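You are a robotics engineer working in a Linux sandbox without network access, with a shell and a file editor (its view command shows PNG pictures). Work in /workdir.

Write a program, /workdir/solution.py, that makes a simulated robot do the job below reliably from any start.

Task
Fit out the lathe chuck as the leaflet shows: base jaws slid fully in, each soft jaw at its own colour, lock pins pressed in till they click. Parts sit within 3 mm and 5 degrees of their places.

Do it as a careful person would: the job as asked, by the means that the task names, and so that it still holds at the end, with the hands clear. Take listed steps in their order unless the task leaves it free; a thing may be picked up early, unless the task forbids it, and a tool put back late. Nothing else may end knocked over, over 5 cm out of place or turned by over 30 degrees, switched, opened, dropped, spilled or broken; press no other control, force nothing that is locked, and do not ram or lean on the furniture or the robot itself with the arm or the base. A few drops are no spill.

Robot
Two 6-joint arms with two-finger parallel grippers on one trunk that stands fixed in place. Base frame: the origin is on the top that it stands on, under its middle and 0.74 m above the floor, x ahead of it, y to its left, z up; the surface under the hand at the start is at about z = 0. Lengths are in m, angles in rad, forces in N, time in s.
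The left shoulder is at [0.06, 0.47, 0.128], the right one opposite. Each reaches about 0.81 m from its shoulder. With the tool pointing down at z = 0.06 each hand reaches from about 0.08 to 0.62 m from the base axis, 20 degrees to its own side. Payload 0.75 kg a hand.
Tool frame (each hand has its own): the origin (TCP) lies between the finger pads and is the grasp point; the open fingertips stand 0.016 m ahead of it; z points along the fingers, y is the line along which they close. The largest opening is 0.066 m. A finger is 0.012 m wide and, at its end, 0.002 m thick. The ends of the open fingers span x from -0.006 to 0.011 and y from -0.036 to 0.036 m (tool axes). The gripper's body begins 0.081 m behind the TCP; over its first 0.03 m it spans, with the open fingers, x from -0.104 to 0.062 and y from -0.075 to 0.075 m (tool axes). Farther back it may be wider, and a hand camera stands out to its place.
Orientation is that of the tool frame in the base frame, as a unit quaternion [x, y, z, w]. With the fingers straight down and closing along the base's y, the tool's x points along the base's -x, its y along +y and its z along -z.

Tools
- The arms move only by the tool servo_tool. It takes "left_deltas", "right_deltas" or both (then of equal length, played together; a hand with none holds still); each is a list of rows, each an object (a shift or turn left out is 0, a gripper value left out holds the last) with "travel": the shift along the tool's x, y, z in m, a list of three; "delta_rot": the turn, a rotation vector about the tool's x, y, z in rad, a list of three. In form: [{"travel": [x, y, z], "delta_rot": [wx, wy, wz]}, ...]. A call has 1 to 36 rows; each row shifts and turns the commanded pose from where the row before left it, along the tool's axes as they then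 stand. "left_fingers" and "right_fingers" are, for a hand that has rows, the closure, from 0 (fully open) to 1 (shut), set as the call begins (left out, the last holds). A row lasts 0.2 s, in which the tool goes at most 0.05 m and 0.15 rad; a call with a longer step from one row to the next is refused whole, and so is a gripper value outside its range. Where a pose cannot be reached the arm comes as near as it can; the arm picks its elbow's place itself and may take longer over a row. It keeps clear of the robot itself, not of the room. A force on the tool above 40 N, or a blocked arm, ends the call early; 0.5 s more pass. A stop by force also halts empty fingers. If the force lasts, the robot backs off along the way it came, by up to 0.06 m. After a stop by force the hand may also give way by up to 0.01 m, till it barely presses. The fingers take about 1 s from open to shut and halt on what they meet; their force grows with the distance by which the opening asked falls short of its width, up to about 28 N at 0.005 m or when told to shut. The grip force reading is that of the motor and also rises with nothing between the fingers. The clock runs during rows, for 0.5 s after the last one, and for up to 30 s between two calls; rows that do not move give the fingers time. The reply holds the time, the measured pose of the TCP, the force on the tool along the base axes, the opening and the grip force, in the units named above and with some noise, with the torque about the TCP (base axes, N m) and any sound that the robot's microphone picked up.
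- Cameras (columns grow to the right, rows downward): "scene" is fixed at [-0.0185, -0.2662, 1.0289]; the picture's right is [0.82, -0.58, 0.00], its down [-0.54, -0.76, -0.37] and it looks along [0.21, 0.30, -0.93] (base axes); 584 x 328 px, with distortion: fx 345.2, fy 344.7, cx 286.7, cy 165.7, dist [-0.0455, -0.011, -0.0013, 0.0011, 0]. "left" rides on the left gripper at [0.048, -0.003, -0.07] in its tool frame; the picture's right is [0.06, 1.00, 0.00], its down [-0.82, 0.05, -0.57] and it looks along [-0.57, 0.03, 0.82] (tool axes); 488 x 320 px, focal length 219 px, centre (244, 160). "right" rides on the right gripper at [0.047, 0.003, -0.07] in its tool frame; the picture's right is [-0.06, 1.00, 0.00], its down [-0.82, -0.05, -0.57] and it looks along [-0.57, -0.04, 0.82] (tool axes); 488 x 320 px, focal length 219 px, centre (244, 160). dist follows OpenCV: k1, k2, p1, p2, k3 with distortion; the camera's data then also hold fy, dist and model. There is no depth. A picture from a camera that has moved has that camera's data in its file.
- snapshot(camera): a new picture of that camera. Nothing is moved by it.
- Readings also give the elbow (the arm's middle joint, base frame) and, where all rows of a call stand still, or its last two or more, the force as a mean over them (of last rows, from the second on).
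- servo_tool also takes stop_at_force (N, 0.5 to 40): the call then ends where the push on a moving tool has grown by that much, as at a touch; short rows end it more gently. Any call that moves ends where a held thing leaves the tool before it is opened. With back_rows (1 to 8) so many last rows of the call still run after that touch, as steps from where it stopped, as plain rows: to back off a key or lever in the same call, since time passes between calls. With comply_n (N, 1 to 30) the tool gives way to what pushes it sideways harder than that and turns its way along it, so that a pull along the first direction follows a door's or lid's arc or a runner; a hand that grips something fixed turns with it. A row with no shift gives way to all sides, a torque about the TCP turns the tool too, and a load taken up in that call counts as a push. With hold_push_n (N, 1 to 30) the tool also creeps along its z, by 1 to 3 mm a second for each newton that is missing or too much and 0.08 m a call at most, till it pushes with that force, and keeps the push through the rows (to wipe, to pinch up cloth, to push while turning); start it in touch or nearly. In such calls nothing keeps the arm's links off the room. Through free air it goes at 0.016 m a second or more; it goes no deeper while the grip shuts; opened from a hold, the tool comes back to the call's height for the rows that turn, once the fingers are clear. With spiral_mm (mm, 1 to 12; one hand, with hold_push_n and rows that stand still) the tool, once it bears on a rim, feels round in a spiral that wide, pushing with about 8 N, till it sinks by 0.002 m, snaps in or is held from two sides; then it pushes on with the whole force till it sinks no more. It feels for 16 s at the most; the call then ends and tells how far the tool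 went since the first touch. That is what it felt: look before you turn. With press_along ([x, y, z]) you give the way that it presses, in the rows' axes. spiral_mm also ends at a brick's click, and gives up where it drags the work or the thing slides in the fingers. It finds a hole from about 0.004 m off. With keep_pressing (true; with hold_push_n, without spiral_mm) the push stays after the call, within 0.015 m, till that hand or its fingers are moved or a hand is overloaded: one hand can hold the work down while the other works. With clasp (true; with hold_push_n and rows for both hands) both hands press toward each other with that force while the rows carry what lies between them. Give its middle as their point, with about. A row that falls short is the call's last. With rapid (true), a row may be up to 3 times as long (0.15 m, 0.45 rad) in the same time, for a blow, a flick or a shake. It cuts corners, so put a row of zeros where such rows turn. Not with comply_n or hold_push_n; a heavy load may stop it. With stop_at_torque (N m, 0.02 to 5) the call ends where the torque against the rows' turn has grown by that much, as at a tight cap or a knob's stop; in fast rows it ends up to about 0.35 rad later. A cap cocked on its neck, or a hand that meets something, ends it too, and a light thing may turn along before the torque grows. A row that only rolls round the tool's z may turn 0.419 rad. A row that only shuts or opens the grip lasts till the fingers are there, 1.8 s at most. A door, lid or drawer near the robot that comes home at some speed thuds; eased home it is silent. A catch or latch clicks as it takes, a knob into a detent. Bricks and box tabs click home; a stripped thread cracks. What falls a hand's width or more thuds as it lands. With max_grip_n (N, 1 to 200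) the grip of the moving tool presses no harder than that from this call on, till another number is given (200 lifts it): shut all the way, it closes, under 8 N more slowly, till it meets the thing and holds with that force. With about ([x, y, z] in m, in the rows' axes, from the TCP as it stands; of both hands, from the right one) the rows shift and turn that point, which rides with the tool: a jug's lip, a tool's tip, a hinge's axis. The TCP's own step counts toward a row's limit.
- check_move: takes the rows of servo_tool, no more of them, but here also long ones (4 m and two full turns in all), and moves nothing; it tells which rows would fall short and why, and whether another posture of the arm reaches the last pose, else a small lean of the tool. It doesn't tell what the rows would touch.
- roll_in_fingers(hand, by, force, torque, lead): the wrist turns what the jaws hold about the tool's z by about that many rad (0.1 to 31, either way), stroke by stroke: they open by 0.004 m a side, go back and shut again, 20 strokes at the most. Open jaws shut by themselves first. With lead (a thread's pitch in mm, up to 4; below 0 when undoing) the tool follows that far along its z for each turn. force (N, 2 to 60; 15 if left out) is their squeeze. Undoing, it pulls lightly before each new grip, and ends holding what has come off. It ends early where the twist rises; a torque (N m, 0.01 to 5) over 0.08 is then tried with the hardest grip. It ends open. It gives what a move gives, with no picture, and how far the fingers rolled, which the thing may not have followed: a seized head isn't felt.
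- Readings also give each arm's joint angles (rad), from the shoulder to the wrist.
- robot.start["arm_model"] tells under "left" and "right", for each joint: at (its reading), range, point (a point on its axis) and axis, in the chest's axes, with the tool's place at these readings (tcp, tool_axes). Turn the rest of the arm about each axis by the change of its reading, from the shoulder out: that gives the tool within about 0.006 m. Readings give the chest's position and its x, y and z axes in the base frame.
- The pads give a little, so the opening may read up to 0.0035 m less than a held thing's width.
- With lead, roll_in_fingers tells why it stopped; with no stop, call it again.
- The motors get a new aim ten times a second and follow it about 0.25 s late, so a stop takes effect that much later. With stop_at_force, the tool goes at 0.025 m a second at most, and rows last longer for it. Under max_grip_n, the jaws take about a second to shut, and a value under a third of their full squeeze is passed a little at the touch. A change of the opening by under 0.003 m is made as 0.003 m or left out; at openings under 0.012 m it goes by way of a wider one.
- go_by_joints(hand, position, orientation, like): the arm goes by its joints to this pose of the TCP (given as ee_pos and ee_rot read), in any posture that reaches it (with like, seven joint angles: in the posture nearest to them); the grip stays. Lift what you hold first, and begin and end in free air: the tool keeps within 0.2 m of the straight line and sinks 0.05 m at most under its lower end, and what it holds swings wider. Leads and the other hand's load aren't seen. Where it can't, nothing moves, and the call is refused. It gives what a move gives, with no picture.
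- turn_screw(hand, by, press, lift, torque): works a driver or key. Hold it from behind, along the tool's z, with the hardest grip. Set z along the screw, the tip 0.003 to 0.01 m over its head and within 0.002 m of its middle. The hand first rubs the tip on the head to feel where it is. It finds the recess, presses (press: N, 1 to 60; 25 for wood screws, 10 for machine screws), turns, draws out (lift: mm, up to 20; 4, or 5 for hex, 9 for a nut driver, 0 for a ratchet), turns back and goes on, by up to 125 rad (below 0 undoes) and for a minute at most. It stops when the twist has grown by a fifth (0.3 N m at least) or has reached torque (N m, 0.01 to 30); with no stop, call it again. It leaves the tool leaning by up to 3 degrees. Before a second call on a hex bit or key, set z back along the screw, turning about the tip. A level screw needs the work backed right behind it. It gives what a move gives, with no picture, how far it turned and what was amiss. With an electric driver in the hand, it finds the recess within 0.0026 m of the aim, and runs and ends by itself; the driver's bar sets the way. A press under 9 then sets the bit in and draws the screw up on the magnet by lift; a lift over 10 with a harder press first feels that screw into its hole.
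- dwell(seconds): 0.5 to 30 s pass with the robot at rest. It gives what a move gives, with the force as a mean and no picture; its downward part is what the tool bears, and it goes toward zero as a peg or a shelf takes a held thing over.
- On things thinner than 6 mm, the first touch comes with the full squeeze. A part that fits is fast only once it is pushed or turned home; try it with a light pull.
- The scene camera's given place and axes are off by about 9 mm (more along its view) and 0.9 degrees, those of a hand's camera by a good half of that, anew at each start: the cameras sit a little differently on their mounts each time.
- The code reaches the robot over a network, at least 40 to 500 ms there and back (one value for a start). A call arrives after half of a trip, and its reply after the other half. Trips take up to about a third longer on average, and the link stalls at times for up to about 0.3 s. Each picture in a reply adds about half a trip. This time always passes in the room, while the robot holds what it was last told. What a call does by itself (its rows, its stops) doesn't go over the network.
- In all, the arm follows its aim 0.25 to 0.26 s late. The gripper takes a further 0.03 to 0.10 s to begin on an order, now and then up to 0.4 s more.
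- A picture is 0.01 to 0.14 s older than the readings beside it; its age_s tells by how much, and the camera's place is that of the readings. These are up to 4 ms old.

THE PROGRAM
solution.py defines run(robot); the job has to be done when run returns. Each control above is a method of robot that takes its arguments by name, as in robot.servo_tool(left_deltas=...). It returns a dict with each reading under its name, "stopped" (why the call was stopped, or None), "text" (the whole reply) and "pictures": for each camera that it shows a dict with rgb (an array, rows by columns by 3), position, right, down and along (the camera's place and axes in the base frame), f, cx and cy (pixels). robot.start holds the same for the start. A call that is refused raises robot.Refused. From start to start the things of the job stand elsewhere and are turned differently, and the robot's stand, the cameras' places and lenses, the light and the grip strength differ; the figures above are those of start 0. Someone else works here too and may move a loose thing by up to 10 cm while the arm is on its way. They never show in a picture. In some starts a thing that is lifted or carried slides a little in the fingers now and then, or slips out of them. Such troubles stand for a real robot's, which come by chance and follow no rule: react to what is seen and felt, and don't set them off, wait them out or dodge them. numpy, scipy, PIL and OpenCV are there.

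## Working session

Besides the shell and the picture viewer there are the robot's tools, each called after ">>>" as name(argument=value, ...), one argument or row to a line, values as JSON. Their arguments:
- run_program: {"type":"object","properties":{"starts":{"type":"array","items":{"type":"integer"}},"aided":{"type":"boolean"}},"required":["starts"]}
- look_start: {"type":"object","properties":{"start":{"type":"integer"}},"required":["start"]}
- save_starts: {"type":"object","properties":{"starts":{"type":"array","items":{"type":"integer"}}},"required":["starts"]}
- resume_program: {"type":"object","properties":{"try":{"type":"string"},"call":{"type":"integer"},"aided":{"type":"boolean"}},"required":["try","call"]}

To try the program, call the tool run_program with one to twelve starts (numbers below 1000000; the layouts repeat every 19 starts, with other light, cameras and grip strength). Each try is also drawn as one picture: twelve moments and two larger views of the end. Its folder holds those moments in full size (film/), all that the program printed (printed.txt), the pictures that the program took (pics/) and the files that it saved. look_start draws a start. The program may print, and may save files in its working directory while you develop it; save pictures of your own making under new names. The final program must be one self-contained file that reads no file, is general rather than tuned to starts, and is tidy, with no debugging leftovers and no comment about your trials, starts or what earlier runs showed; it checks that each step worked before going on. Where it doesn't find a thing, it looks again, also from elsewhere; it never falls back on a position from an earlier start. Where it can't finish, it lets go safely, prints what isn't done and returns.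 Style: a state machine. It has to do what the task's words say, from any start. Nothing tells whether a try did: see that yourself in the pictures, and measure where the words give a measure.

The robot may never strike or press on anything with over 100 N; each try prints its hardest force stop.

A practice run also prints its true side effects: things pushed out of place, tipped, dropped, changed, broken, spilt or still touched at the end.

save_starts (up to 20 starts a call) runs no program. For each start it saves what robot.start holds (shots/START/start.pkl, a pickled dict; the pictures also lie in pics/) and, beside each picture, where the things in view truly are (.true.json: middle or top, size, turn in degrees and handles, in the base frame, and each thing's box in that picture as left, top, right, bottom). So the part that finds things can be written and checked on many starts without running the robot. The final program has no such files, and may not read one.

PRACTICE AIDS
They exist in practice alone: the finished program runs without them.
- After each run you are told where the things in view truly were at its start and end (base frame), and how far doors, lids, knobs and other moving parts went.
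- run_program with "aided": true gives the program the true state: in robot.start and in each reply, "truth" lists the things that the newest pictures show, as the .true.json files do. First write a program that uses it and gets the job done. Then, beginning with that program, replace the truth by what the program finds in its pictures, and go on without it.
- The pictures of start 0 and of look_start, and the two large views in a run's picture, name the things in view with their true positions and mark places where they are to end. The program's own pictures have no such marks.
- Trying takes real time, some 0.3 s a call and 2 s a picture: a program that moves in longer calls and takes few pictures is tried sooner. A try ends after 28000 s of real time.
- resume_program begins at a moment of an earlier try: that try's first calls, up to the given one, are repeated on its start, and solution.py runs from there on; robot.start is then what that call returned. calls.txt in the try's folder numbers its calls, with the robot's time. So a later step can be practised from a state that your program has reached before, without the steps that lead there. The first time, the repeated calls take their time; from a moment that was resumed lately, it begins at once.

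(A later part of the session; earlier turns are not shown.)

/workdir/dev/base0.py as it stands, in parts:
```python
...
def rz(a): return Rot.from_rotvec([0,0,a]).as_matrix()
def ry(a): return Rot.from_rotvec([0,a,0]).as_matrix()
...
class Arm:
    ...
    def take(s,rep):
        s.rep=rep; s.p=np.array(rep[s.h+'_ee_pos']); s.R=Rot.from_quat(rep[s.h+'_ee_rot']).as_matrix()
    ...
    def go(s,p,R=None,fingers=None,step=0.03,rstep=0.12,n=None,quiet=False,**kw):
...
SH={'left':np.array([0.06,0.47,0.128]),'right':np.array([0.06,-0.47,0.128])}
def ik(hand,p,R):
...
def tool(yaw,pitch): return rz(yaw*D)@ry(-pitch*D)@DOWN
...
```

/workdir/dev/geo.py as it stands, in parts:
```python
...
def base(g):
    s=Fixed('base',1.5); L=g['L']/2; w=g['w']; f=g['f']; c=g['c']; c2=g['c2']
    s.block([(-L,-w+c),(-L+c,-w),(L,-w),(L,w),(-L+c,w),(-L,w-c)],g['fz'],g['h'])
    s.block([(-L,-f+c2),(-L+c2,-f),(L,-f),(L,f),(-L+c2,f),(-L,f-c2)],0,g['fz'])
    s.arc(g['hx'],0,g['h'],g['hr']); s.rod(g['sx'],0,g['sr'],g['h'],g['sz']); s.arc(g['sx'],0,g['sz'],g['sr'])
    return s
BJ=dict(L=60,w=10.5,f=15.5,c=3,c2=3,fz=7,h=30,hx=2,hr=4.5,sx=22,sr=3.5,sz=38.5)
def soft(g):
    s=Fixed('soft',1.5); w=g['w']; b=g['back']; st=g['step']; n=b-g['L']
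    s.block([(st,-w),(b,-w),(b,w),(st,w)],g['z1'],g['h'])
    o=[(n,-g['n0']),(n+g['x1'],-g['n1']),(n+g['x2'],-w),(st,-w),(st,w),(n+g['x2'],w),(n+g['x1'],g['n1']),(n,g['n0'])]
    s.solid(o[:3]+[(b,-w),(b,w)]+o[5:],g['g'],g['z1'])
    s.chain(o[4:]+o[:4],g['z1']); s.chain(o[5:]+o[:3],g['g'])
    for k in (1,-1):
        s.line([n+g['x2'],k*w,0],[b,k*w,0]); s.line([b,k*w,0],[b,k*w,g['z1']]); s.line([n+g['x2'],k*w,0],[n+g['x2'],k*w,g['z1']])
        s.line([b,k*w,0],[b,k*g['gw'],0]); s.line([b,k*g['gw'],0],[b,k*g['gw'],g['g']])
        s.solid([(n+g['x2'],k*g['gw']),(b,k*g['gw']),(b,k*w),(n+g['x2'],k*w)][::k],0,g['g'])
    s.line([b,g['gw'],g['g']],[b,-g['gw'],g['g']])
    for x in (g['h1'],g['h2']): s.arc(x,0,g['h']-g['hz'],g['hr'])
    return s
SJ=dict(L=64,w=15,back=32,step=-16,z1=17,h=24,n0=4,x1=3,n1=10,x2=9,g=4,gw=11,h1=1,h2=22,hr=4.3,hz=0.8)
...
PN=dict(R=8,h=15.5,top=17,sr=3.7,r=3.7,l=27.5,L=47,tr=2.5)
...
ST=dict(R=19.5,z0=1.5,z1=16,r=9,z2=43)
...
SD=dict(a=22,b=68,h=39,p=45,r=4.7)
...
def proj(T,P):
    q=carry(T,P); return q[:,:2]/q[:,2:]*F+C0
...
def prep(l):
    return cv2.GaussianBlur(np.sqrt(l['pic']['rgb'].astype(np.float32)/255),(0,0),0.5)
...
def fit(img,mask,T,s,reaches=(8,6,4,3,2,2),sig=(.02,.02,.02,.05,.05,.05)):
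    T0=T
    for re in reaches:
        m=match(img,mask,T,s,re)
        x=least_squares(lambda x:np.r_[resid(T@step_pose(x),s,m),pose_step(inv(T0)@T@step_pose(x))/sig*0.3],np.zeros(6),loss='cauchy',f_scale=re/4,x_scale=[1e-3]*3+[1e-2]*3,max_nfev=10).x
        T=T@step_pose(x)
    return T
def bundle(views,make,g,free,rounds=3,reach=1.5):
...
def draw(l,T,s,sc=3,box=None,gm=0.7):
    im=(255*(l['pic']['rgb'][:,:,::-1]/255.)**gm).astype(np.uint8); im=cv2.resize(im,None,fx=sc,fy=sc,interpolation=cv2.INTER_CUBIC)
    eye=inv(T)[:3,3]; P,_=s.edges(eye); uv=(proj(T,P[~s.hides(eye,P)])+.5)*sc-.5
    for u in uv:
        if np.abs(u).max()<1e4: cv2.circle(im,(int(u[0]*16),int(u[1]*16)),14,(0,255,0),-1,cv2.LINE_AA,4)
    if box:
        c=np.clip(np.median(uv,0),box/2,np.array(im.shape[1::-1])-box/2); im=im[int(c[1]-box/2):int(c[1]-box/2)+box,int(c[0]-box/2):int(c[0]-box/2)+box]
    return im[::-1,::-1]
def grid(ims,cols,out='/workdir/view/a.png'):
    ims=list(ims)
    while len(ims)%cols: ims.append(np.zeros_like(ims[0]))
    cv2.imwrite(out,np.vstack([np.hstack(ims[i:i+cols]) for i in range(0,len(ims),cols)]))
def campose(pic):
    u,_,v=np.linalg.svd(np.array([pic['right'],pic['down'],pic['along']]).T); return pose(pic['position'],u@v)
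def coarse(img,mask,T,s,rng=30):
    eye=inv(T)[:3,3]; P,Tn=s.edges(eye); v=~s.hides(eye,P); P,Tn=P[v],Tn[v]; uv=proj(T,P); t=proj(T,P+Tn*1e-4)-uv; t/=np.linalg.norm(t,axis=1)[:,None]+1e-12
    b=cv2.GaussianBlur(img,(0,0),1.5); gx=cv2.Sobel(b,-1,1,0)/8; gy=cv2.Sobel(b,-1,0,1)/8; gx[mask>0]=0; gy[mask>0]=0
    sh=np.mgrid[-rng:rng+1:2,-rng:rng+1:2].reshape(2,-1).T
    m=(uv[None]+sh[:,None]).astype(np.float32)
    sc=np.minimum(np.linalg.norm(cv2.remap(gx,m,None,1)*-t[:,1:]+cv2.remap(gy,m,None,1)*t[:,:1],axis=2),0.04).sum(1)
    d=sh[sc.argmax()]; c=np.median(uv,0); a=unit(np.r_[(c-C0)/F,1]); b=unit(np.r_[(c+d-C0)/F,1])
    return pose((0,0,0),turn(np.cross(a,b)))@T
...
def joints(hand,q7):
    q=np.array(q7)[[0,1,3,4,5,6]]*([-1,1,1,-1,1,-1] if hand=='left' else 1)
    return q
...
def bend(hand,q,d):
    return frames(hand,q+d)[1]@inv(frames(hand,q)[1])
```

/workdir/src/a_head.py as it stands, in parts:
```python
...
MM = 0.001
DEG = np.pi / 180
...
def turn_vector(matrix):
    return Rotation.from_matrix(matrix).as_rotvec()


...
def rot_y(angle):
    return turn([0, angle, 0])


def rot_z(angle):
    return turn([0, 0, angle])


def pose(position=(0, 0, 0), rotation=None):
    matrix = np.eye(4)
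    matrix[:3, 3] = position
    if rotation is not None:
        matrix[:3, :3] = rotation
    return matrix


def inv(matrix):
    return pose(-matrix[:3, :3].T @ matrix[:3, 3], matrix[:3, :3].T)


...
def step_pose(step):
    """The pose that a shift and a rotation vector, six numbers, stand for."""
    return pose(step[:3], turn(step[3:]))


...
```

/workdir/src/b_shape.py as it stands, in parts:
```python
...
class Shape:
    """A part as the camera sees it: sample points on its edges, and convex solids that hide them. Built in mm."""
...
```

```bash
cd /workdir; cat > dev/t.py <<'E'
exec(open('dev/geo.py').read())
from scipy import ndimage
L2=pickle.load(open('runs/005_start0/log.pkl','rb')); x,NOM=pickle.load(open('dev/cal0.pkl','rb'))
M={'left':NOM['left']@step_pose(np.r_[2.8e-3,6.1e-3,13.4e-3,np.array([-.07,.35,0])*DEG]),'right':NOM['right']@step_pose(np.r_[3.7e-3,-.9e-3,-3.3e-3,np.array([.46,-.22,-.32])*DEG])}
V=L2[:12]; SD=[]
for l in V:
    g=cv2.resize(l['pic']['rgb'][...,0].astype(np.float32),None,fx=4,fy=4,interpolation=cv2.INTER_CUBIC); th=(np.percentile(g,80)+np.percentile(g,20))/2; m=g>th
    SD.append((ndimage.distance_transform_edt(m)-ndimage.distance_transform_edt(~m))/4)
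def pts(p,w,k):
    A=np.array([p[0],p[1],p[2]]);B=np.array([p[3],p[1],p[2]+p[10]]);B2=np.array([p[4],p[5],-15]);A1=np.array([p[6],p[7],p[2]]);A2=np.array([p[8],p[9],-15])
    t=np.linspace(.08,1,14)[:,None]; t2=np.linspace(.2,.8,5)[:,None]
    P=np.vstack([A+(B-A)*t2,B+(B2-B)*t,A1+(A2-A1)*t])*MM; P[:,1]=(P[:,1]+w/2)*k; return P
def f(z):
    r=[]
    for l,sd in zip(V,SD):
        e=z[11:17] if l['hand']=='left' else z[17:23]; T=inv(M[l['hand']]@step_pose(e*([1e-3]*3+[DEG]*3)))
        for k in (1,-1):
            uv=(proj(T,pts(z,l['w'],k))+.5)*4-.5; r.append(ndimage.map_coordinates(sd,uv.T[::-1],order=1,mode='nearest'))
    return np.r_[np.concatenate(r),z[11:]/np.tile([1]*3+[.2]*3,2),z[10]/.3,(z[6]-z[0])/.3]
s=least_squares(f,np.r_[6,0,16,-4,-15,0,6,1,14,8,0,np.zeros(12)],loss='soft_l1',f_scale=1,diff_step=None); z=s.x
print(z[:11],z[11:17],z[17:],np.median(np.abs(s.fun)),np.percentile(np.abs(s.fun),95))
ims=[]
for l in V[::2]:
    e=z[11:17] if l['hand']=='left' else z[17:23]; T=inv(M[l['hand']]@step_pose(e*([1e-3]*3+[DEG]*3)))
    sh=Shape(); sh.points=np.vstack([pts(z,l['w'],k) for k in (1,-1)]); sh.tangents=sh.points; ims.append(draw(l,T,sh,2)[150:480,180:820])
grid(ims,3)
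pickle.dump({h:M[h]@step_pose(e*([1e-3]*3+[DEG]*3)) for h,e in (('left',z[11:17]),('right',z[17:]))},open('dev/mount0.pkl','wb'))
E
time python3 dev/t.py
```

```text
[10.251  0.018 13.254 -0.285 -9.768  2.674 10.232  0.17  15.798 13.124 -0.374] [ 0.099  1.187 -3.98   0.056 -0.096  0.463] [-0.316  0.78  -3.875 -0.018  0.188 -0.404] 0.25698854514242353 0.5476159233098318
real	0m8.025s
user	0m10.933s
sys	0m0.521s
```

View /workdir/view/a.png

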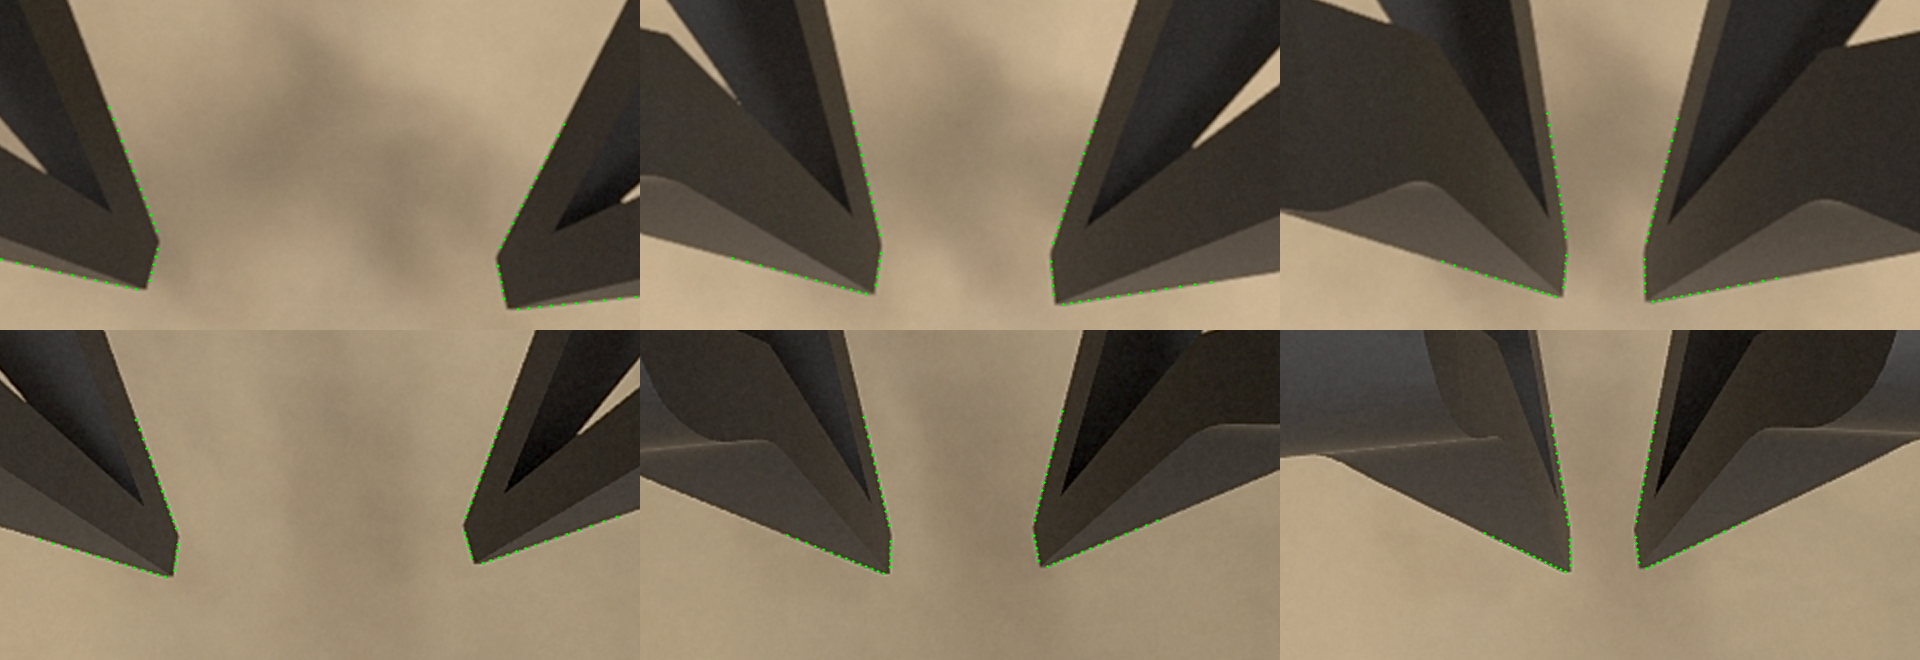

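```bash
cd /workdir
cat > dev/e4.py <<'E'
def run(robot):
    L=Arm(robot,'left'); Q=Arm(robot,'right')
    def show(A,tag,p0):
        print(tag,'t %.1f'%A.rep['clock'],'cmd',((A.cp-p0)*1000).round(1),'at',((A.p-p0)*1000).round(1),'rot',(Rot.from_matrix(A.R@A.cR.T).as_rotvec()/D).round(1),'F',A.rep.get(A.h+'_mean force',A.rep[A.h+'_ft_force']))
    p0=np.array([0.3,0.1,0.12]); R=tool(-120,0)
    L.go(p0+[0,0,0.06],R,quiet=True); L.go(p0,R,quiet=True); show(L,'arrive',p0)
    for i in range(3): L.go(p0,n=5,quiet=True); show(L,'hold',p0)
    for ax in range(3):
        for k in (1,2,3,4,6,8,7,6,5,4,2,0):
            L.go(p0+np.eye(3)[ax]*k*0.001,quiet=True); show(L,'ax%d'%ax,p0)
    for st in (0.002,0.005,0.02):
        L.go(p0+[0,0,0.04],quiet=True); show(L,'up',p0)
        L.go(p0,step=st,quiet=True); show(L,'down%g'%st,p0)
    for k in (1,2,3,2,1,0):
        L.go(p0,tool(-120+k,0),quiet=True); show(L,'yaw%d'%k,p0)
    for k in (1,2,3,2,1,0):
        L.go(p0,tool(-120,k),quiet=True); show(L,'pitch%d'%k,p0)
E
cat dev/base0.py dev/e4.py > solution.py
```

```text
(no output)
```

>>> run_program(
  starts=[0],
)

```text
start 0: the program ran to its end; ended at 73 s after 59 calls; force stops 0; side effects: none; picture: runs/006_start0/film.png
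truly, at the start (base frame, m): brass work stop middle [0.271, 0.352, 0.022], turned -129.0 degrees; base jaw middle [0.102, 0.142, 0.02], turned -148.0 degrees; red soft jaw middle [0.222, -0.232, 0.012], turned -92.0 degrees; base jaw middle [0.285, 0.251, 0.02], turned -29.0 degrees; blue soft jaw middle [0.39, -0.081, 0.012], turned -85.0 degrees; base jaw middle [0.381, 0.039, 0.02], turned 127.0 degrees; green soft jaw middle [0.115, -0.141, 0.012], turned -3.0 degrees; lock pin middle [0.108, -0.31, 0.007], turned -164.0 degrees; lock pin middle [0.242, -0.399, 0.007], turned 159.0 degrees; lock pin middle [0.301, -0.365, 0.007], turned -71.0 degrees; leaflet middle [0.552, 0.076, 0.133], turned -91.0 degrees; black pin stand middle [0.255, -0.305, 0.02], turned -90.0 degrees
truly, at the end (base frame, m): brass work stop middle [0.271, 0.352, 0.022], turned -129.0 degrees; base jaw middle [0.102, 0.142, 0.02], turned -148.0 degrees; red soft jaw middle [0.222, -0.232, 0.012], turned -92.0 degrees; base jaw middle [0.285, 0.251, 0.02], turned -29.0 degrees; blue soft jaw middle [0.39, -0.081, 0.012], turned -85.0 degrees; base jaw middle [0.381, 0.039, 0.02], turned 127.0 degrees; green soft jaw middle [0.115, -0.141, 0.012], turned -3.0 degrees; lock pin middle [0.108, -0.31, 0.007], turned -164.0 degrees; lock pin middle [0.242, -0.399, 0.007], turned 159.0 degrees; lock pin middle [0.301, -0.365, 0.007], turned -71.0 degrees; leaflet middle [0.552, 0.076, 0.133], turned -91.0 degrees; black pin stand middle [0.255, -0.305, 0.02], turned -90.0 degrees
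4 -0.3] rot [-0.1  0.2  0. ] F [-1.1, 1.6, -0.7]
ax2 t 38.3 cmd [0. 0. 3.] at [-1.3  2.4  0.3] rot [-0.1  0.2  0. ] F [-1.0, 2.8, -1.7]
ax2 t 39.3 cmd [0. 0. 4.] at [-1.2  2.   1.7] rot [-0.1  0.2  0. ] F [-0.9, 1.9, -1.6]
ax2 t 40.3 cmd [0. 0. 6.] at [-1.   1.8  3.4] rot [-0.1  0.2  0. ] F [-1.4, 1.9, -0.8]
ax2 t 41.4 cmd [0. 0. 8.] at [-1.2  2.2  3.8] rot [0.1 0.3 0. ] F [-0.7, 1.2, -1.8]
ax2 t 42.4 cmd [0. 0. 7.] at [-0.9  1.6  4.6] rot [-0.1  0.2  0. ] F [-0.3, 1.1, -1.2]
ax2 t 43.4 cmd [0. 0. 6.] at [-0.9  1.5  4.8] rot [-0.1  0.2  0. ] F [-1.3, 0.8, -0.9]
ax2 t 44.4 cmd [0. 0. 5.] at [-0.8  1.4  5. ] rot [-0.1  0.2  0. ] F [-0.1, 0.9, -0.4]
ax2 t 45.4 cmd [0. 0. 4.] at [-0.2  0.8  4.9] rot [-0.3  0.1  0. ] F [0.1, -0.7, -0.2]
ax2 t 46.4 cmd [0. 0. 2.] at [ 0.2 -0.2  4.8] rot [-0.6 -0.2  0. ] F [0.1, -1.0, 0.6]
ax2 t 47.4 cmd [0. 0. 0.] at [ 0.8 -0.8  4.5] rot [-0.8 -0.3  0. ] F [0.6, -1.2, 1.5]
up t 48.6 cmd [ 0.  0. 40.] at [-1.   2.  28.9] rot [0.8 0.7 0. ] F [0.7, -0.7, -1.0]
down0.002 t 53.7 cmd [0. 0. 0.] at [ 0.5 -0.7  6.5] rot [-1.  -0.4  0. ] F [-0.2, -0.4, 0.8]
up t 54.9 cmd [ 0.  0. 40.] at [-2.6  1.7 27.3] rot [0.8 0.7 0. ] F [0.5, -0.2, -2.0]
down0.005 t 57.5 cmd [0. 0. 0.] at [-0.4 -0.6  6.1] rot [-0.9 -0.4  0.1] F [0.7, -0.9, 0.5]
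up t 58.7 cmd [ 0.  0. 40.] at [-0.9  0.5 30.2] rot [0.6 0.6 0.2] F [-0.5, -0.2, -1.4]
down0.02 t 60.1 cmd [0. 0. 0.] at [-0.6 -0.3  5.7] rot [-0.9 -0.3  0.1] F [1.0, 0.6, 0.8]
yaw1 t 61.1 cmd [0. 0. 0.] at [-0.2  0.   5.2] rot [-0.8 -0.4  0. ] F [0.2, 0.6, 0.4]
yaw2 t 62.1 cmd [0. 0. 0.] at [-0.6 -0.5  4.3] rot [-0.8 -0.4 -0.4] F [0.3, 0.3, 1.2]
yaw3 t 63.2 cmd [0. 0. 0.] at [-0.1 -0.1  4. ] rot [-0.7 -0.4 -0.1] F [-0.5, 0.0, -0.5]
yaw2 t 64.2 cmd [0. 0. 0.] at [-0.5 -0.2  3.8] rot [-0.7 -0.3  0. ] F [0.5, -0.1, 1.3]
yaw1 t 65.2 cmd [0. 0. 0.] at [-0.4  0.6  3.6] rot [-0.5 -0.3  0.2] F [-0.2, 0.2, 0.9]
yaw0 t 66.2 cmd [0. 0. 0.] at [-0.4  0.7  3.5] rot [-0.6 -0.1  0.1] F [-0.8, 0.6, -0.3]
pitch1 t 67.2 cmd [0. 0. 0.] at [-0.4 -0.8  3. ] rot [-0.3 -0.5  0.1] F [0.8, -1.1, 1.3]
pitch2 t 68.2 cmd [0. 0. 0.] at [ 0.1 -0.5  2.7] rot [-0.1 -0.1  0.2] F [1.2, -0.8, 1.2]
pitch3 t 69.4 cmd [0. 0. 0.] at [ 0.1 -1.3  1.3] rot [0.1 0.1 0.2] F [2.1, -1.6, 0.8]
pitch2 t 70.5 cmd [0. 0. 0.] at [ 0.8 -0.2  0.6] rot [-0.5  0.1  0.2] F [0.1, -0.9, -0.5]
pitch1 t 71.5 cmd [0. 0. 0.] at [0.4 1.  0.6] rot [-0.7  0.1  0.1] F [0.0, 1.3, -1.0]
pitch0 t 72.5 cmd [0. 0. 0.] at [-1.5  1.6  0.7] rot [-0.6  0.1  0.1] F [-1.1, 2.6, -1.1]
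```

```bash
cd /workdir; head -32 runs/006_start0/printed.txt
```

```text
arrive t 5.5 cmd [0. 0. 0.] at [-0.6  0.4  5.9] rot [-0.9 -0.4  0.1] F [0.4, -0.1, 1.7]
hold t 7.3 cmd [0. 0. 0.] at [-0.7  0.8  4.6] rot [-0.9 -0.4  0.2] F [0.15, -0.21, 1.21]
hold t 9.1 cmd [0. 0. 0.] at [-0.8  1.   4.1] rot [-0.9 -0.4  0.2] F [0.23, -0.68, 1.12]
hold t 10.9 cmd [0. 0. 0.] at [-0.8  1.   3.5] rot [-0.8 -0.2  0.2] F [0.01, -0.19, 0.83]
ax0 t 11.9 cmd [1. 0. 0.] at [-0.8  1.2  2.9] rot [-0.7 -0.1  0.1] F [-1.9, 2.6, -0.3]
ax0 t 13.0 cmd [2. 0. 0.] at [0.  1.6 1.5] rot [-0.6 -0.2  0.2] F [-1.6, 2.3, -0.7]
ax0 t 14.0 cmd [3. 0. 0.] at [0.6 2.  1.8] rot [-0.6 -0.1  0.2] F [-1.0, 2.7, -0.1]
ax0 t 15.0 cmd [4. 0. 0.] at [1.5 1.2 1.5] rot [-0.5 -0.   0.1] F [-2.5, 2.5, -0.6]
ax0 t 16.0 cmd [6. 0. 0.] at [2.9 1.2 1.8] rot [-0.5 -0.   0.2] F [-0.8, 2.3, -1.4]
ax0 t 17.0 cmd [8. 0. 0.] at [5.5 1.4 1.5] rot [-0.5 -0.   0.2] F [-2.1, 2.8, -0.1]
ax0 t 18.0 cmd [7. 0. 0.] at [5.6 1.3 1.6] rot [-0.5 -0.   0.2] F [-1.2, 2.1, -1.2]
ax0 t 19.1 cmd [6. 0. 0.] at [5.6 1.2 1.6] rot [-0.5 -0.   0.2] F [-0.7, 0.8, -0.2]
ax0 t 20.1 cmd [5. 0. 0.] at [4.9 0.6 1.7] rot [-0.5 -0.   0.1] F [-0.1, -0.3, 0.1]
ax0 t 21.1 cmd [4. 0. 0.] at [4.7 0.5 1.6] rot [-0.5 -0.   0.1] F [0.3, 0.1, -0.2]
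ax0 t 22.1 cmd [2. 0. 0.] at [3.1 0.  0.3] rot [-0.4  0.   0.1] F [1.2, -1.4, 1.1]
ax0 t 23.1 cmd [0. 0. 0.] at [ 0.6 -0.2 -1. ] rot [-0.2  0.1  0.1] F [1.3, -1.7, 0.6]
ax1 t 24.1 cmd [0. 1. 0.] at [ 0.2  0.5 -2.5] rot [-0.2  0.3  0.1] F [2.0, -2.3, 0.5]
ax1 t 25.1 cmd [0. 2. 0.] at [-0.4  1.4 -3.4] rot [-0.1  0.4  0.1] F [1.9, -2.7, -0.3]
ax1 t 26.1 cmd [0. 3. 0.] at [-0.6  1.7 -3.6] rot [0.1 0.3 0.1] F [2.3, -3.0, 1.1]
ax1 t 27.2 cmd [0. 4. 0.] at [-0.4  1.9 -3.6] rot [0.1 0.3 0.1] F [0.8, -2.4, 0.7]
ax1 t 28.2 cmd [0. 6. 0.] at [-0.7  4.  -5.2] rot [0.3 0.4 0.1] F [2.1, -3.7, -0.2]
ax1 t 29.2 cmd [0. 8. 0.] at [-0.7  5.9 -5.5] rot [0.3 0.4 0.1] F [3.1, -3.9, -0.6]
ax1 t 30.2 cmd [0. 7. 0.] at [-0.8  6.1 -5.4] rot [0.3 0.4 0.1] F [1.6, -2.4, -0.1]
ax1 t 31.2 cmd [0. 6. 0.] at [-0.8  6.1 -5.3] rot [0.3 0.4 0.1] F [-0.1, -1.2, -0.7]
ax1 t 32.2 cmd [0. 5. 0.] at [-0.7  6.  -5. ] rot [0.2 0.4 0.1] F [-1.4, 1.2, -0.1]
ax1 t 33.2 cmd [0. 4. 0.] at [-0.7  6.  -4.8] rot [0.  0.4 0.1] F [-0.3, 1.5, -1.3]
ax1 t 34.3 cmd [0. 2. 0.] at [-0.3  4.  -2.5] rot [-0.1  0.2  0. ] F [-1.4, 1.4, -1.0]
ax1 t 35.3 cmd [0. 0. 0.] at [-0.8  2.2 -0.8] rot [-0.3  0.1  0. ] F [-1.2, 2.9, -0.2]
ax2 t 36.3 cmd [0. 0. 1.] at [-0.9  1.9 -0.6] rot [-0.3  0.1  0. ] F [-1.9, 2.0, -0.9]
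ax2 t 37.3 cmd [0. 0. 2.] at [-1.2  2.4 -0.3] rot [-0.1  0.2  0. ] F [-1.1, 1.6, -0.7]
ax2 t 38.3 cmd [0. 0. 3.] at [-1.3  2.4  0.3] rot [-0.1  0.2  0. ] F [-1.0, 2.8, -1.7]
ax2 t 39.3 cmd [0. 0. 4.] at [-1.2  2.   1.7] rot [-0.1  0.2  0. ] F [-0.9, 1.9, -1.6]
```

```bash
cd /workdir; cat >> dev/base0.py <<'E'
def fk(hand,q):
    R=rz(q[0])@ry(q[1]); p=SH[hand]+R@[0.0595,0,0.3]; R=R@ry(q[2]); p=p+R@[0,0,0.3]; R=R@rz(q[3])@ry(q[4])@rz(q[5]); return p+0.2*R[:,2],R
def qread(A): return np.array(A.rep[A.h+'_joint angles'])[[0,1,3,4,5,6]]*([-1,1,1,-1,1,-1] if A.h=='left' else 1)
def qpath(A,qs,**kw):
    rows=[]
    for q in qs:
        p,R=fk(A.h,q); rows+=A.rows(p,R,n=1); A.cp,A.cR=p,R
    rep=A.r.servo_tool(**{A.h+'_deltas':rows},**kw); A.take(rep); return rep
E
cat > dev/e5.py <<'E'
def run(robot):
    L=Arm(robot,'left'); Q=Arm(robot,'right'); rng=np.random.default_rng(0); out=[]
    def rec(A,tag,tgt):
        out.append(dict(h=A.h,tag=tag,t=A.rep['clock'],c=ik(A.h,A.cp,A.cR),tgt=tgt,q=qread(A),p=A.p,R=A.R,F=A.rep[A.h+'_ft_force'],M=A.rep[A.h+'_ft_torque']))
    for A,p0,R in ((L,[0.3,0.06,0.15],tool(-120,0)),(Q,[0.2,-0.25,0.13],tool(40,25))):
        A.go(p0,R,quiet=True); q0=ik(A.h,A.cp,A.cR); rec(A,'arr',q0); q=q0
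        for i in range(24):
            q=q0+(q-q0)*0.6+rng.normal(size=6)*D*rng.choice([0.4,1.0]); qpath(A,[q]); rec(A,'step',q)
        for i in range(3):
            for amp,hold in ((1.0,1),(1.0,2),(0.6,2)):
                q=q0+rng.normal(size=6)*D*1.0
                a=np.array([0.5,1,1.4,0.8,0.8,0.6])*D*amp*[1,1,-1,1,1,1]
                qs=[q]+[q+a*s*(-1)**k for k,s in enumerate(np.linspace(1,0.2,9)) for _ in range(hold)]+[q]
                qpath(A,qs); rec(A,'dith%g_%d'%(amp,hold),q)
        A.go([0.3,0.4 if A is L else -0.4,0.2],tool(0,0),quiet=True)
    pickle.dump(out,open('dyn.pkl','wb'))
E
cat dev/base0.py dev/e5.py > solution.py
```

```text
(no output)
```

>>> run_program(
  starts=[0,7],
)

```text
start 0: the program ran to its end; ended at 138 s after 70 calls; force stops 0; side effects: none; picture: runs/007_start0/film.png
truly, at the start (base frame, m): brass work stop middle [0.271, 0.352, 0.022], turned -129.0 degrees; base jaw middle [0.102, 0.142, 0.02], turned -148.0 degrees; red soft jaw middle [0.222, -0.232, 0.012], turned -92.0 degrees; base jaw middle [0.285, 0.251, 0.02], turned -29.0 degrees; blue soft jaw middle [0.39, -0.081, 0.012], turned -85.0 degrees; base jaw middle [0.381, 0.039, 0.02], turned 127.0 degrees; green soft jaw middle [0.115, -0.141, 0.012], turned -3.0 degrees; lock pin middle [0.108, -0.31, 0.007], turned -164.0 degrees; lock pin middle [0.242, -0.399, 0.007], turned 159.0 degrees; lock pin middle [0.301, -0.365, 0.007], turned -71.0 degrees; leaflet middle [0.552, 0.076, 0.133], turned -91.0 degrees; black pin stand middle [0.255, -0.305, 0.02], turned -90.0 degrees
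truly, at the end (base frame, m): brass work stop middle [0.271, 0.352, 0.022], turned -129.0 degrees; base jaw middle [0.102, 0.142, 0.02], turned -148.0 degrees; red soft jaw middle [0.222, -0.232, 0.012], turned -92.0 degrees; base jaw middle [0.285, 0.251, 0.02], turned -29.0 degrees; blue soft jaw middle [0.39, -0.081, 0.012], turned -85.0 degrees; base jaw middle [0.381, 0.039, 0.02], turned 127.0 degrees; green soft jaw middle [0.115, -0.141, 0.012], turned -3.0 degrees; lock pin middle [0.108, -0.31, 0.007], turned -164.0 degrees; lock pin middle [0.242, -0.399, 0.007], turned 159.0 degrees; lock pin middle [0.301, -0.365, 0.007], turned -71.0 degrees; black pin stand middle [0.255, -0.305, 0.02], turned -90.0 degrees; safety goggles middle [0.62, -0.5, 0.037], turned -102.0 degrees; oil can middle [0.62, 0.5, 0.093], turned -70.0 degrees; leaflet middle [0.552, 0.076, 0.133], turned -91.0 degrees

start 7: the program ran to its end; ended at 133 s after 70 calls; force stops 0; side effects: none; picture: runs/007_start7/film.png
truly, at the start (base frame, m): brass work stop middle [0.103, 0.32, 0.022], turned 37.0 degrees; base jaw middle [0.058, 0.134, 0.02], turned 37.0 degrees; red soft jaw middle [0.196, -0.19, 0.012], turned 15.0 degrees; base jaw middle [0.193, 0.264, 0.02], turned 141.0 degrees; blue soft jaw middle [0.319, -0.096, 0.012], turned 96.0 degrees; base jaw middle [0.287, 0.268, 0.02], turned 32.0 degrees; green soft jaw middle [0.169, -0.09, 0.012], turned 173.0 degrees; lock pin middle [0.17, -0.311, 0.007], turned 26.0 degrees; lock pin middle [0.206, -0.347, 0.007], turned 111.0 degrees; lock pin middle [0.33, -0.254, 0.007], turned -92.0 degrees; leaflet middle [0.543, 0.059, 0.133], turned -107.0 degrees; black pin stand middle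 [0.205, -0.255, 0.02], turned -90.0 degrees
truly, at the end (base frame, m): brass work stop middle [0.103, 0.32, 0.022], turned 37.0 degrees; base jaw middle [0.058, 0.134, 0.02], turned 37.0 degrees; red soft jaw middle [0.196, -0.19, 0.012], turned 15.0 degrees; base jaw middle [0.193, 0.264, 0.02], turned 141.0 degrees; blue soft jaw middle [0.319, -0.096, 0.012], turned 96.0 degrees; base jaw middle [0.287, 0.268, 0.02], turned 32.0 degrees; green soft jaw middle [0.169, -0.09, 0.012], turned 173.0 degrees; lock pin middle [0.17, -0.311, 0.007], turned 26.0 degrees; lock pin middle [0.206, -0.347, 0.007], turned 111.0 degrees; lock pin middle [0.33, -0.254, 0.007], turned -92.0 degrees; black pin stand middle [0.205, -0.255, 0.02], turned -90.0 degrees; safety goggles middle [0.57, -0.45, 0.037], turned -102.0 degrees; oil can middle [0.57, 0.551, 0.093], turned -70.0 degrees; leaflet middle [0.543, 0.059, 0.133], turned -107.0 degrees
```

```bash
cd /workdir; cat > dev/t.py <<'E'
import sys; sys.path.insert(0,'dev')
from base0 import *
np.set_printoptions(precision=2, suppress=True, linewidth=170)
def jac(h,q):
    p,R=fk(h,q); J=np.zeros((6,6))
    for j in range(6):
        p2,R2=fk(h,q+np.eye(6)[j]*1e-5); J[:3,j]=(p2-p)/1e-5; J[3:,j]=Rot.from_matrix(R2@R.T).as_rotvec()/1e-5
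    return J
for s in (0,7):
  O=pickle.load(open(f'runs/007_start{s}/dyn.pkl','rb'))
  for h in ('left','right'):
    o=[x for x in O if x['h']==h]; c=np.array([x['c'] for x in o]); q=np.array([x['q'] for x in o]); e=(c-q)/D
    tau=np.array([jac(h,x['q']).T@np.r_[x['F'],x['M']] for x in o])
    print(s,h,'K',[round(np.polyfit((c-q)[:25,j],tau[:25,j],1)[0]) for j in range(6)],'corr',[round(np.corrcoef(e[:25,j],tau[:25,j])[0,1],2) for j in range(6)])
    dq=np.diff(q[:25],axis=0)/D; ee=e[1:25]
    print('  up ',np.array([ee[dq[:,j]>.12,j].mean() for j in range(6)]),np.array([ee[dq[:,j]>.12,j].std() for j in range(6)]))
    print('  dn ',np.array([ee[dq[:,j]<-.12,j].mean() for j in range(6)]),np.array([ee[dq[:,j]<-.12,j].std() for j in range(6)]))
    if s==0 and h=='left':
        for i in range(24): print('     ',dq[i],ee[i])
    for x,y in zip(o[25:],e[25:]): print('  ',x['tag'],y,(x['p']-fk(h,x['c'])[0])*1000)
E
python3 dev/t.py
```

```text
0 left K [-4, -18, -61, 3, 17, -2] corr [np.float64(-0.03), np.float64(-0.39), np.float64(-0.63), np.float64(0.08), np.float64(0.12), np.float64(-0.35)]
  up  [0.14 0.42 0.2  0.15 0.16 0.2 ] [0.1  0.56 0.21 0.11 0.16 0.15]
  dn  [ 0.08 -0.87 -0.65 -0.12  0.02 -0.18] [0.07 0.1  0.32 0.11 0.24 0.19]
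      [ 0.29 -0.11  0.8   0.   -0.69  0.74] [ 0.06 -0.94  0.18 -0.07 -0.09  0.09]
      [ 0.8  -0.69 -0.4  -0.69 -0.23 -2.12] [ 0.15 -0.9  -0.94 -0.04  0.4  -0.26]
      [-0.29 -0.11 -0.17  0.    0.23  0.29] [-0.06 -0.98 -0.71 -0.04  0.15  0.46]
      [-0.11  0.   -0.11  0.11  0.17  0.69] [-0.21 -0.04 -0.53  0.21  0.46  0.25]
      [-1.09 -0.11  0.    0.52 -0.57  0.23] [ 0.03 -0.83 -0.69 -0.01 -0.05  0.06]
      [ 0.29 -0.11  0.   -0.29  0.    0.4 ] [ 0.2  -0.26 -0.18 -0.03  0.26  0.2 ]
      [0.8  0.   0.29 0.34 0.57 0.11] [ 0.05 -0.57  0.3   0.25  0.23  0.21]
      [ 0.97  0.92  1.49  1.15  0.69 -0.92] [ 0.32  0.79  0.47  0.25 -0.08 -0.12]
      [-0.4   0.23 -1.09 -0.11  0.34  0.8 ] [ 0.01  0.62 -0.54  0.13 -0.13  0.24]
      [-0.8   0.   -0.69  0.   -0.34  0.11] [ 0.13 -0.17 -0.29  0.29 -0.23  0.26]
      [-0.4   0.29  0.97  0.17 -2.29  0.06] [ 0.12  0.83  0.26  0.16 -0.22  0.2 ]
      [ 1.03  0.17  1.6  -1.78 -0.11  1.15] [ 0.11 -0.78  0.08 -0.    0.07 -0.06]
      [-0.4   0.23  0.   -0.17  0.34 -1.55] [ 0.17  0.75 -0.71 -0.3   0.12 -0.01]
      [ 0.29  0.    0.   -0.4   2.29 -0.29] [ 0.26  0.39 -0.07 -0.31  0.13  0.18]
      [ 0.29  0.   -0.8   0.06  0.17  0.29] [ 0.19 -0.58 -0.48  0.25  0.06  0.19]
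      [-1.78 -1.43  0.    1.2  -0.4  -0.69] [ 0.13 -0.96 -0.4   0.3  -0.05 -0.09]
      [ 1.2  -1.2  -0.29  0.63 -2.81  0.4 ] [ 0.04 -0.73 -1.29  0.06  0.36  0.4 ]
      [ 0.    0.   -0.17  0.17 -0.06  1.89] [-0.05 -0.1  -0.9   0.19  0.47  0.07]
      [ 0.    0.    0.    0.    1.26 -0.29] [ 0.07  0.69 -0.51 -0.01  0.34 -0.1 ]
      [ 0.    0.23 -1.03 -0.17  0.34 -0.4 ] [-0.2   0.28 -0.28 -0.16  0.11 -0.41]
      [-1.43  0.11 -0.11  0.86  0.17  0.29] [ 0.08  0.64  0.28 -0.    0.22  0.33]
      [ 0.92  0.    0.34 -0.57  0.29  0.  ] [-0.02 -0.29  0.34 -0.    0.28  0.05]
      [ 0.    0.    0.17 -1.09  0.11 -0.17] [ 0.16  0.23 -0.23 -0.16  0.17 -0.41]
      [ 0.    0.   -0.29 -0.29  0.   -0.69] [-0.    0.44 -0.38 -0.06  0.21 -0.38]
   dith1_1 [ 0.06  0.12 -0.27 -0.22 -0.02  0.06] [-0.41  1.11 -0.86]
   dith1_2 [-0.08 -0.24 -0.54  0.06  0.25 -0.22] [-0.3   1.68 -5.08]
   dith0.6_2 [-0.03  0.22  0.09  0.05 -0.18  0.04] [-0.17  0.56  2.23]
   dith1_1 [-0.14 -0.68 -0.16  0.05  0.06 -0.11] [ 0.68  0.44 -5.77]
   dith1_2 [ 0.01 -0.02  0.04 -0.03 -0.16  0.19] [-0.65 -0.37  0.47]
   dith0.6_2 [-0.03  0.01 -0.63 -0.07  0.22 -0.04] [-0.31  1.47 -2.6 ]
   dith1_1 [ 0.04 -0.57 -0.23  0.04  0.08 -0.23] [-0.61  0.47 -5.76]
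   dith1_2 [ 0.09 -0.11  0.08 -0.1  -0.01  0.28] [-0.18  0.06 -0.28]
   dith0.6_2 [ 0.05 -0.6  -0.13  0.03 -0.03 -0.16] [-0.42 -0.3  -4.66]
0 right K [-9, -10, -44, 1, 5, -2] corr [np.float64(-0.23), np.float64(-0.32), np.float64(-0.82), np.float64(0.06), np.float64(0.15), np.float64(-0.42)]
  up  [-0.01  0.23  0.14  0.69  0.33 -0.4 ] [0.15 0.25 0.29 0.29 0.31 0.22]
  dn  [-0.27 -0.56 -0.76  0.4  -0.1  -0.34] [0.26 0.1  0.25 0.23 0.28 0.35]
   dith1_1 [-0.2  -0.08 -0.31  0.83  0.1  -0.8 ] [ 0.45 -0.72 -1.1 ]
   dith1_2 [-0.27 -0.07 -0.13  0.33 -0.01 -0.32] [-0.23 -0.18 -0.52]
   dith0.6_2 [-0.32  0.02 -0.24  0.55 -0.04 -0.51] [-0.3  -0.56 -0.38]
   dith1_1 [-0.31 -0.09 -0.18  0.43 -0.18 -0.55] [-1.12 -0.75 -1.57]
   dith1_2 [-0.33 -0.02 -0.44  0.24 -0.13 -0.32] [-1.62 -1.39 -2.46]
   dith0.6_2 [-0.56  0.11 -0.16  0.58 -0.34 -0.45] [-1.3  -0.87 -0.35]
   dith1_1 [-0.15  0.11 -0.38  0.54 -0.07 -0.69] [-0.22 -1.6  -1.19]
   dith1_2 [-0.59 -0.19 -0.3   1.06  0.1  -1.37] [-0.15 -0.26 -1.42]
   dith0.6_2 [-0.16  0.07 -0.16  0.39 -0.11 -0.38] [-0.06 -1.19 -0.52]
7 left K [15, -16, -61, -12, 13, -2] corr [np.float64(0.13), np.float64(-0.43), np.float64(-0.73), np.float64(-0.33), np.float64(0.11), np.float64(-0.21)]
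  up  [0.05 0.46 0.51 0.24 0.25 0.12] [0.1  0.08 0.14 0.15 0.16 0.13]
  dn  [-0.15 -1.04 -0.41 -0.09  0.01 -0.26] [0.08 0.13 0.27 0.15 0.22 0.13]
   dith1_1 [-0.05  0.17 -0.33  0.18  0.27  0.06] [-0.21  0.21  0.34]
   dith1_2 [ 0.03 -0.01 -0.48  0.06  0.48 -0.04] [-0.6  -0.02 -2.58]
   dith0.6_2 [-0.03  0.11 -0.31  0.05  0.27  0.04] [ 0.23  0.06 -0.47]
   dith1_1 [-0.03 -0.68 -0.22  0.05  0.23  0.  ] [ 0.48  0.14 -6.47]
   dith1_2 [-0.04 -0.13 -0.36  0.09  0.41  0.07] [ 0.35  0.13 -3.13]
   dith0.6_2 [-0.03  0.06 -0.4   0.1   0.34 -0.15] [-0.91  0.37 -1.6 ]
   dith1_1 [-0.07 -0.46 -0.46  0.15  0.31 -0.12] [-0.21  0.47 -6.06]
   dith1_2 [-0.03 -0.11 -0.21  0.19  0.04 -0.  ] [-0.58  0.16 -1.68]
   dith0.6_2 [-0.12 -0.37 -0.3   0.2   0.38 -0.1 ] [ 0.28 -0.1  -4.46]
7 right K [-12, -8, -70, -3, -9, -1] corr [np.float64(-0.44), np.float64(-0.21), np.float64(-0.9), np.float64(-0.25), np.float64(-0.18), np.float64(-0.19)]
  up  [-0.15  0.28  0.24  0.45  0.41 -0.53] [0.15 0.18 0.1  0.25 0.17 0.29]
  dn  [-0.24 -0.36 -0.72  0.17 -0.14 -0.37] [0.25 0.19 0.13 0.25 0.17 0.34]
   dith1_1 [-0.2   0.04 -0.31  0.43 -0.07 -0.51] [-0.65 -1.22 -1.2 ]
   dith1_2 [-0.1   0.05 -0.24  0.33 -0.18 -0.49] [-0.33 -2.18 -1.42]
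   dith0.6_2 [-0.09 -0.04 -0.24  0.43 -0.1  -0.51] [-0.   -1.26 -1.18]
   dith1_1 [-0.54  0.08 -0.3   0.72 -0.18 -1.13] [-1.02 -1.35 -0.87]
   dith1_2 [-0.33  0.21 -0.33  0.36 -0.25 -0.55] [-1.22 -1.69 -0.96]
   dith0.6_2 [-0.21  0.11 -0.28  0.47 -0.34 -0.62] [-0.7  -2.07 -1.25]
   dith1_1 [-0.38 -0.12 -0.26  0.54  0.11 -0.74] [-0.52 -0.7  -1.29]
   dith1_2 [-0.19  0.04 -0.36  0.55  0.1  -0.79] [-0.35 -0.96 -1.12]
   dith0.6_2 [-0.1   0.07 -0.28  0.22 -0.05 -0.15] [-0.26 -0.99 -0.72]
```

```bash
cd /workdir
cat >> dev/geo.py <<'E'
def calcam(l):
    x,NOM=pickle.load(open('/workdir/dev/cal0.pkl','rb')); h=l['hand']; y=x[4:16] if h=='left' else x[16:28]
    return bend(h,joints(h,l['q']),y[6:])@campose(l['pic'])@step_pose(y[:6])
E
sed -i "s/for x in (g\['h1'\],g\['h2'\]): s.arc(x,0,g\['h'\]-g\['hz'\],g\['hr'\])/for x in (g['h1'],g['h2']): s.arc(x,0,g['h'],g['hr'])/" dev/geo.py
cat > dev/t.py <<'E'
exec(open('dev/geo.py').read())
L=pickle.load(open('runs/004_start0/log.pkl','rb')); ref=pickle.load(open('dev/ref.pkl','rb'))
BJ.update(hx=-1.5,sx=20.5,sz=39,hr=4.3,sr=3.9); SJ.update(z1=16,h=24,n0=5,x1=3,x2=7,h1=-1,h2=20.5); ST.update(r=10); SD.update(p=46); PN.update(h=15,top=16,r=4,l=28,sr=4)
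jobs=[(base,BJ,range(14,20),pose((.285,.251,0),rot_z(-29*DEG)),['L']),(soft,SJ,range(22,28),pose((.222,-.232,0),rot_z(-92*DEG)),['L','back']),
(stop,ST,(20,21),pose((.271,.352,0)),['R']),(stand,SD,(28,29,30),pose((.255,-.305,0),rot_z(-90*DEG)),['b']),
(pin,PN,(31,32,33),pose((.301,-.365,.007),rot_z(-10*DEG)@rot_y(-83*DEG))@pose((0,0,.0075)),['R'])]
ims=[];res={}
for make,g,ids,W,fixed in jobs:
    s=make(g); views=[]
    for i in ids:
        l=L[i]; img=prep(l); cam=calcam(l); m=ref[l['hand']]
        T=coarse(img,m,inv(cam)@W,s,12); T=fit(img,m,T,s,(4,3,2,2),(.004,.004,.004,.03,.03,.03)); views.append(dict(i=i,img=img,mask=m,T=T,cam=cam))
    g=bundle(views,make,g,[k for k in g if k not in fixed],2,2.5)
    g=bundle(views,make,g,[k for k in g if k not in fixed],2,1.5)
    for v in views: print('    ',v['i'],((v['cam']@v['T'])[:3,3]-W[:3,3])*1000,turn_vector((v['cam']@v['T']@inv(W))[:3,:3])/DEG)
    ims+=[draw(L[v['i']],v['T'],make(g),2.2,320,0.6) for v in views]
    res[make.__name__]=(g,[(v['i'],v['T']) for v in views])
pickle.dump(res,open('dev/parts1.pkl','wb'))
grid(ims,6)
E
time python3 dev/t.py | awk '/^    /{print;n=0;next}{n++; if(n==4)print}'
```

```text
0.153 {'L': 60.0, 'w': 10.53, 'f': 15.47, 'c': 2.67, 'c2': 3.8, 'fz': 6.75, 'h': 29.43, 'hx': -1.7, 'hr': 4.36, 'sx': 19.09, 'sr': 4.16, 'sz': 38.37}
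     14 [ 1.547 -4.335 -2.22 ] [-1.196  0.648  0.097]
     15 [ 1.409 -3.471 -2.378] [-0.481  0.373 -0.045]
     16 [ 1.917 -2.932 -1.312] [ 0.02   0.48  -0.336]
     17 [ 1.453 -2.707 -1.552] [0.509 0.303 0.234]
     18 [ 1.428 -3.17  -1.551] [0.604 1.198 0.225]
     19 [ 1.584 -3.377 -2.275] [-0.245  0.508  0.094]
0.155 {'L': 64.0, 'w': 14.96, 'back': 32.0, 'step': -15.95, 'z1': 15.49, 'h': 23.64, 'n0': 4.99, 'x1': 3.58, 'n1': 10.2, 'x2': 6.98, 'g': 3.79, 'gw': 11.07, 'h1': -0.77, 'h2': 20.52, 'hr': 4.62, 'hz': 0.8}
     22 [-0.224 -2.916 -2.247] [ 0.282 -0.47  -0.472]
     23 [-0.024 -2.915 -2.373] [ 0.039 -0.072 -0.614]
     24 [ 0.119 -2.641 -2.38 ] [ 0.039  0.158 -0.666]
     25 [ 0.015 -3.143 -1.96 ] [-0.308  0.011 -0.642]
     26 [-2.161 -1.895 -3.377] [ 1.794  4.223 -1.14 ]
     27 [-0.446 -2.458 -2.772] [ 0.261 -0.714 -0.553]
0.19 {'R': 19.5, 'z0': 1.36, 'z1': 15.6, 'r': 9.73, 'z2': 43.62}
     20 [ 2.577 -1.956 -3.122] [-0.636  0.238  0.613]
     21 [ 2.847 -4.094 -1.262] [ 0.12  -1.158 -7.357]
0.09 {'a': 21.85, 'b': 68.0, 'h': 38.68, 'p': 46.06, 'r': 4.48}
     28 [-1.029 -3.233 -2.325] [-0.29  -0.117 -0.241]
     29 [-1.322 -3.414 -2.048] [-0.135  0.301 -0.228]
     30 [-1.906 -3.674 -1.529] [-0.144  0.662 -0.299]
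0.094 {'R': 8.0, 'h': 14.38, 'top': 15.55, 'sr': 3.78, 'r': 3.98, 'l': 28.03, 'L': 46.82, 'tr': 2.12}
     31 [-2.129 -2.579 -1.558] [-1.062 -0.167 -3.751]
     32 [-2.257 -2.361 -1.486] [12.072 -2.941 -5.18 ]
     33 [-1.509 -2.346 -1.519] [-1.447 -2.765 -2.66 ]
real	0m12.341s
user	0m19.110s
sys	0m0.287s
```

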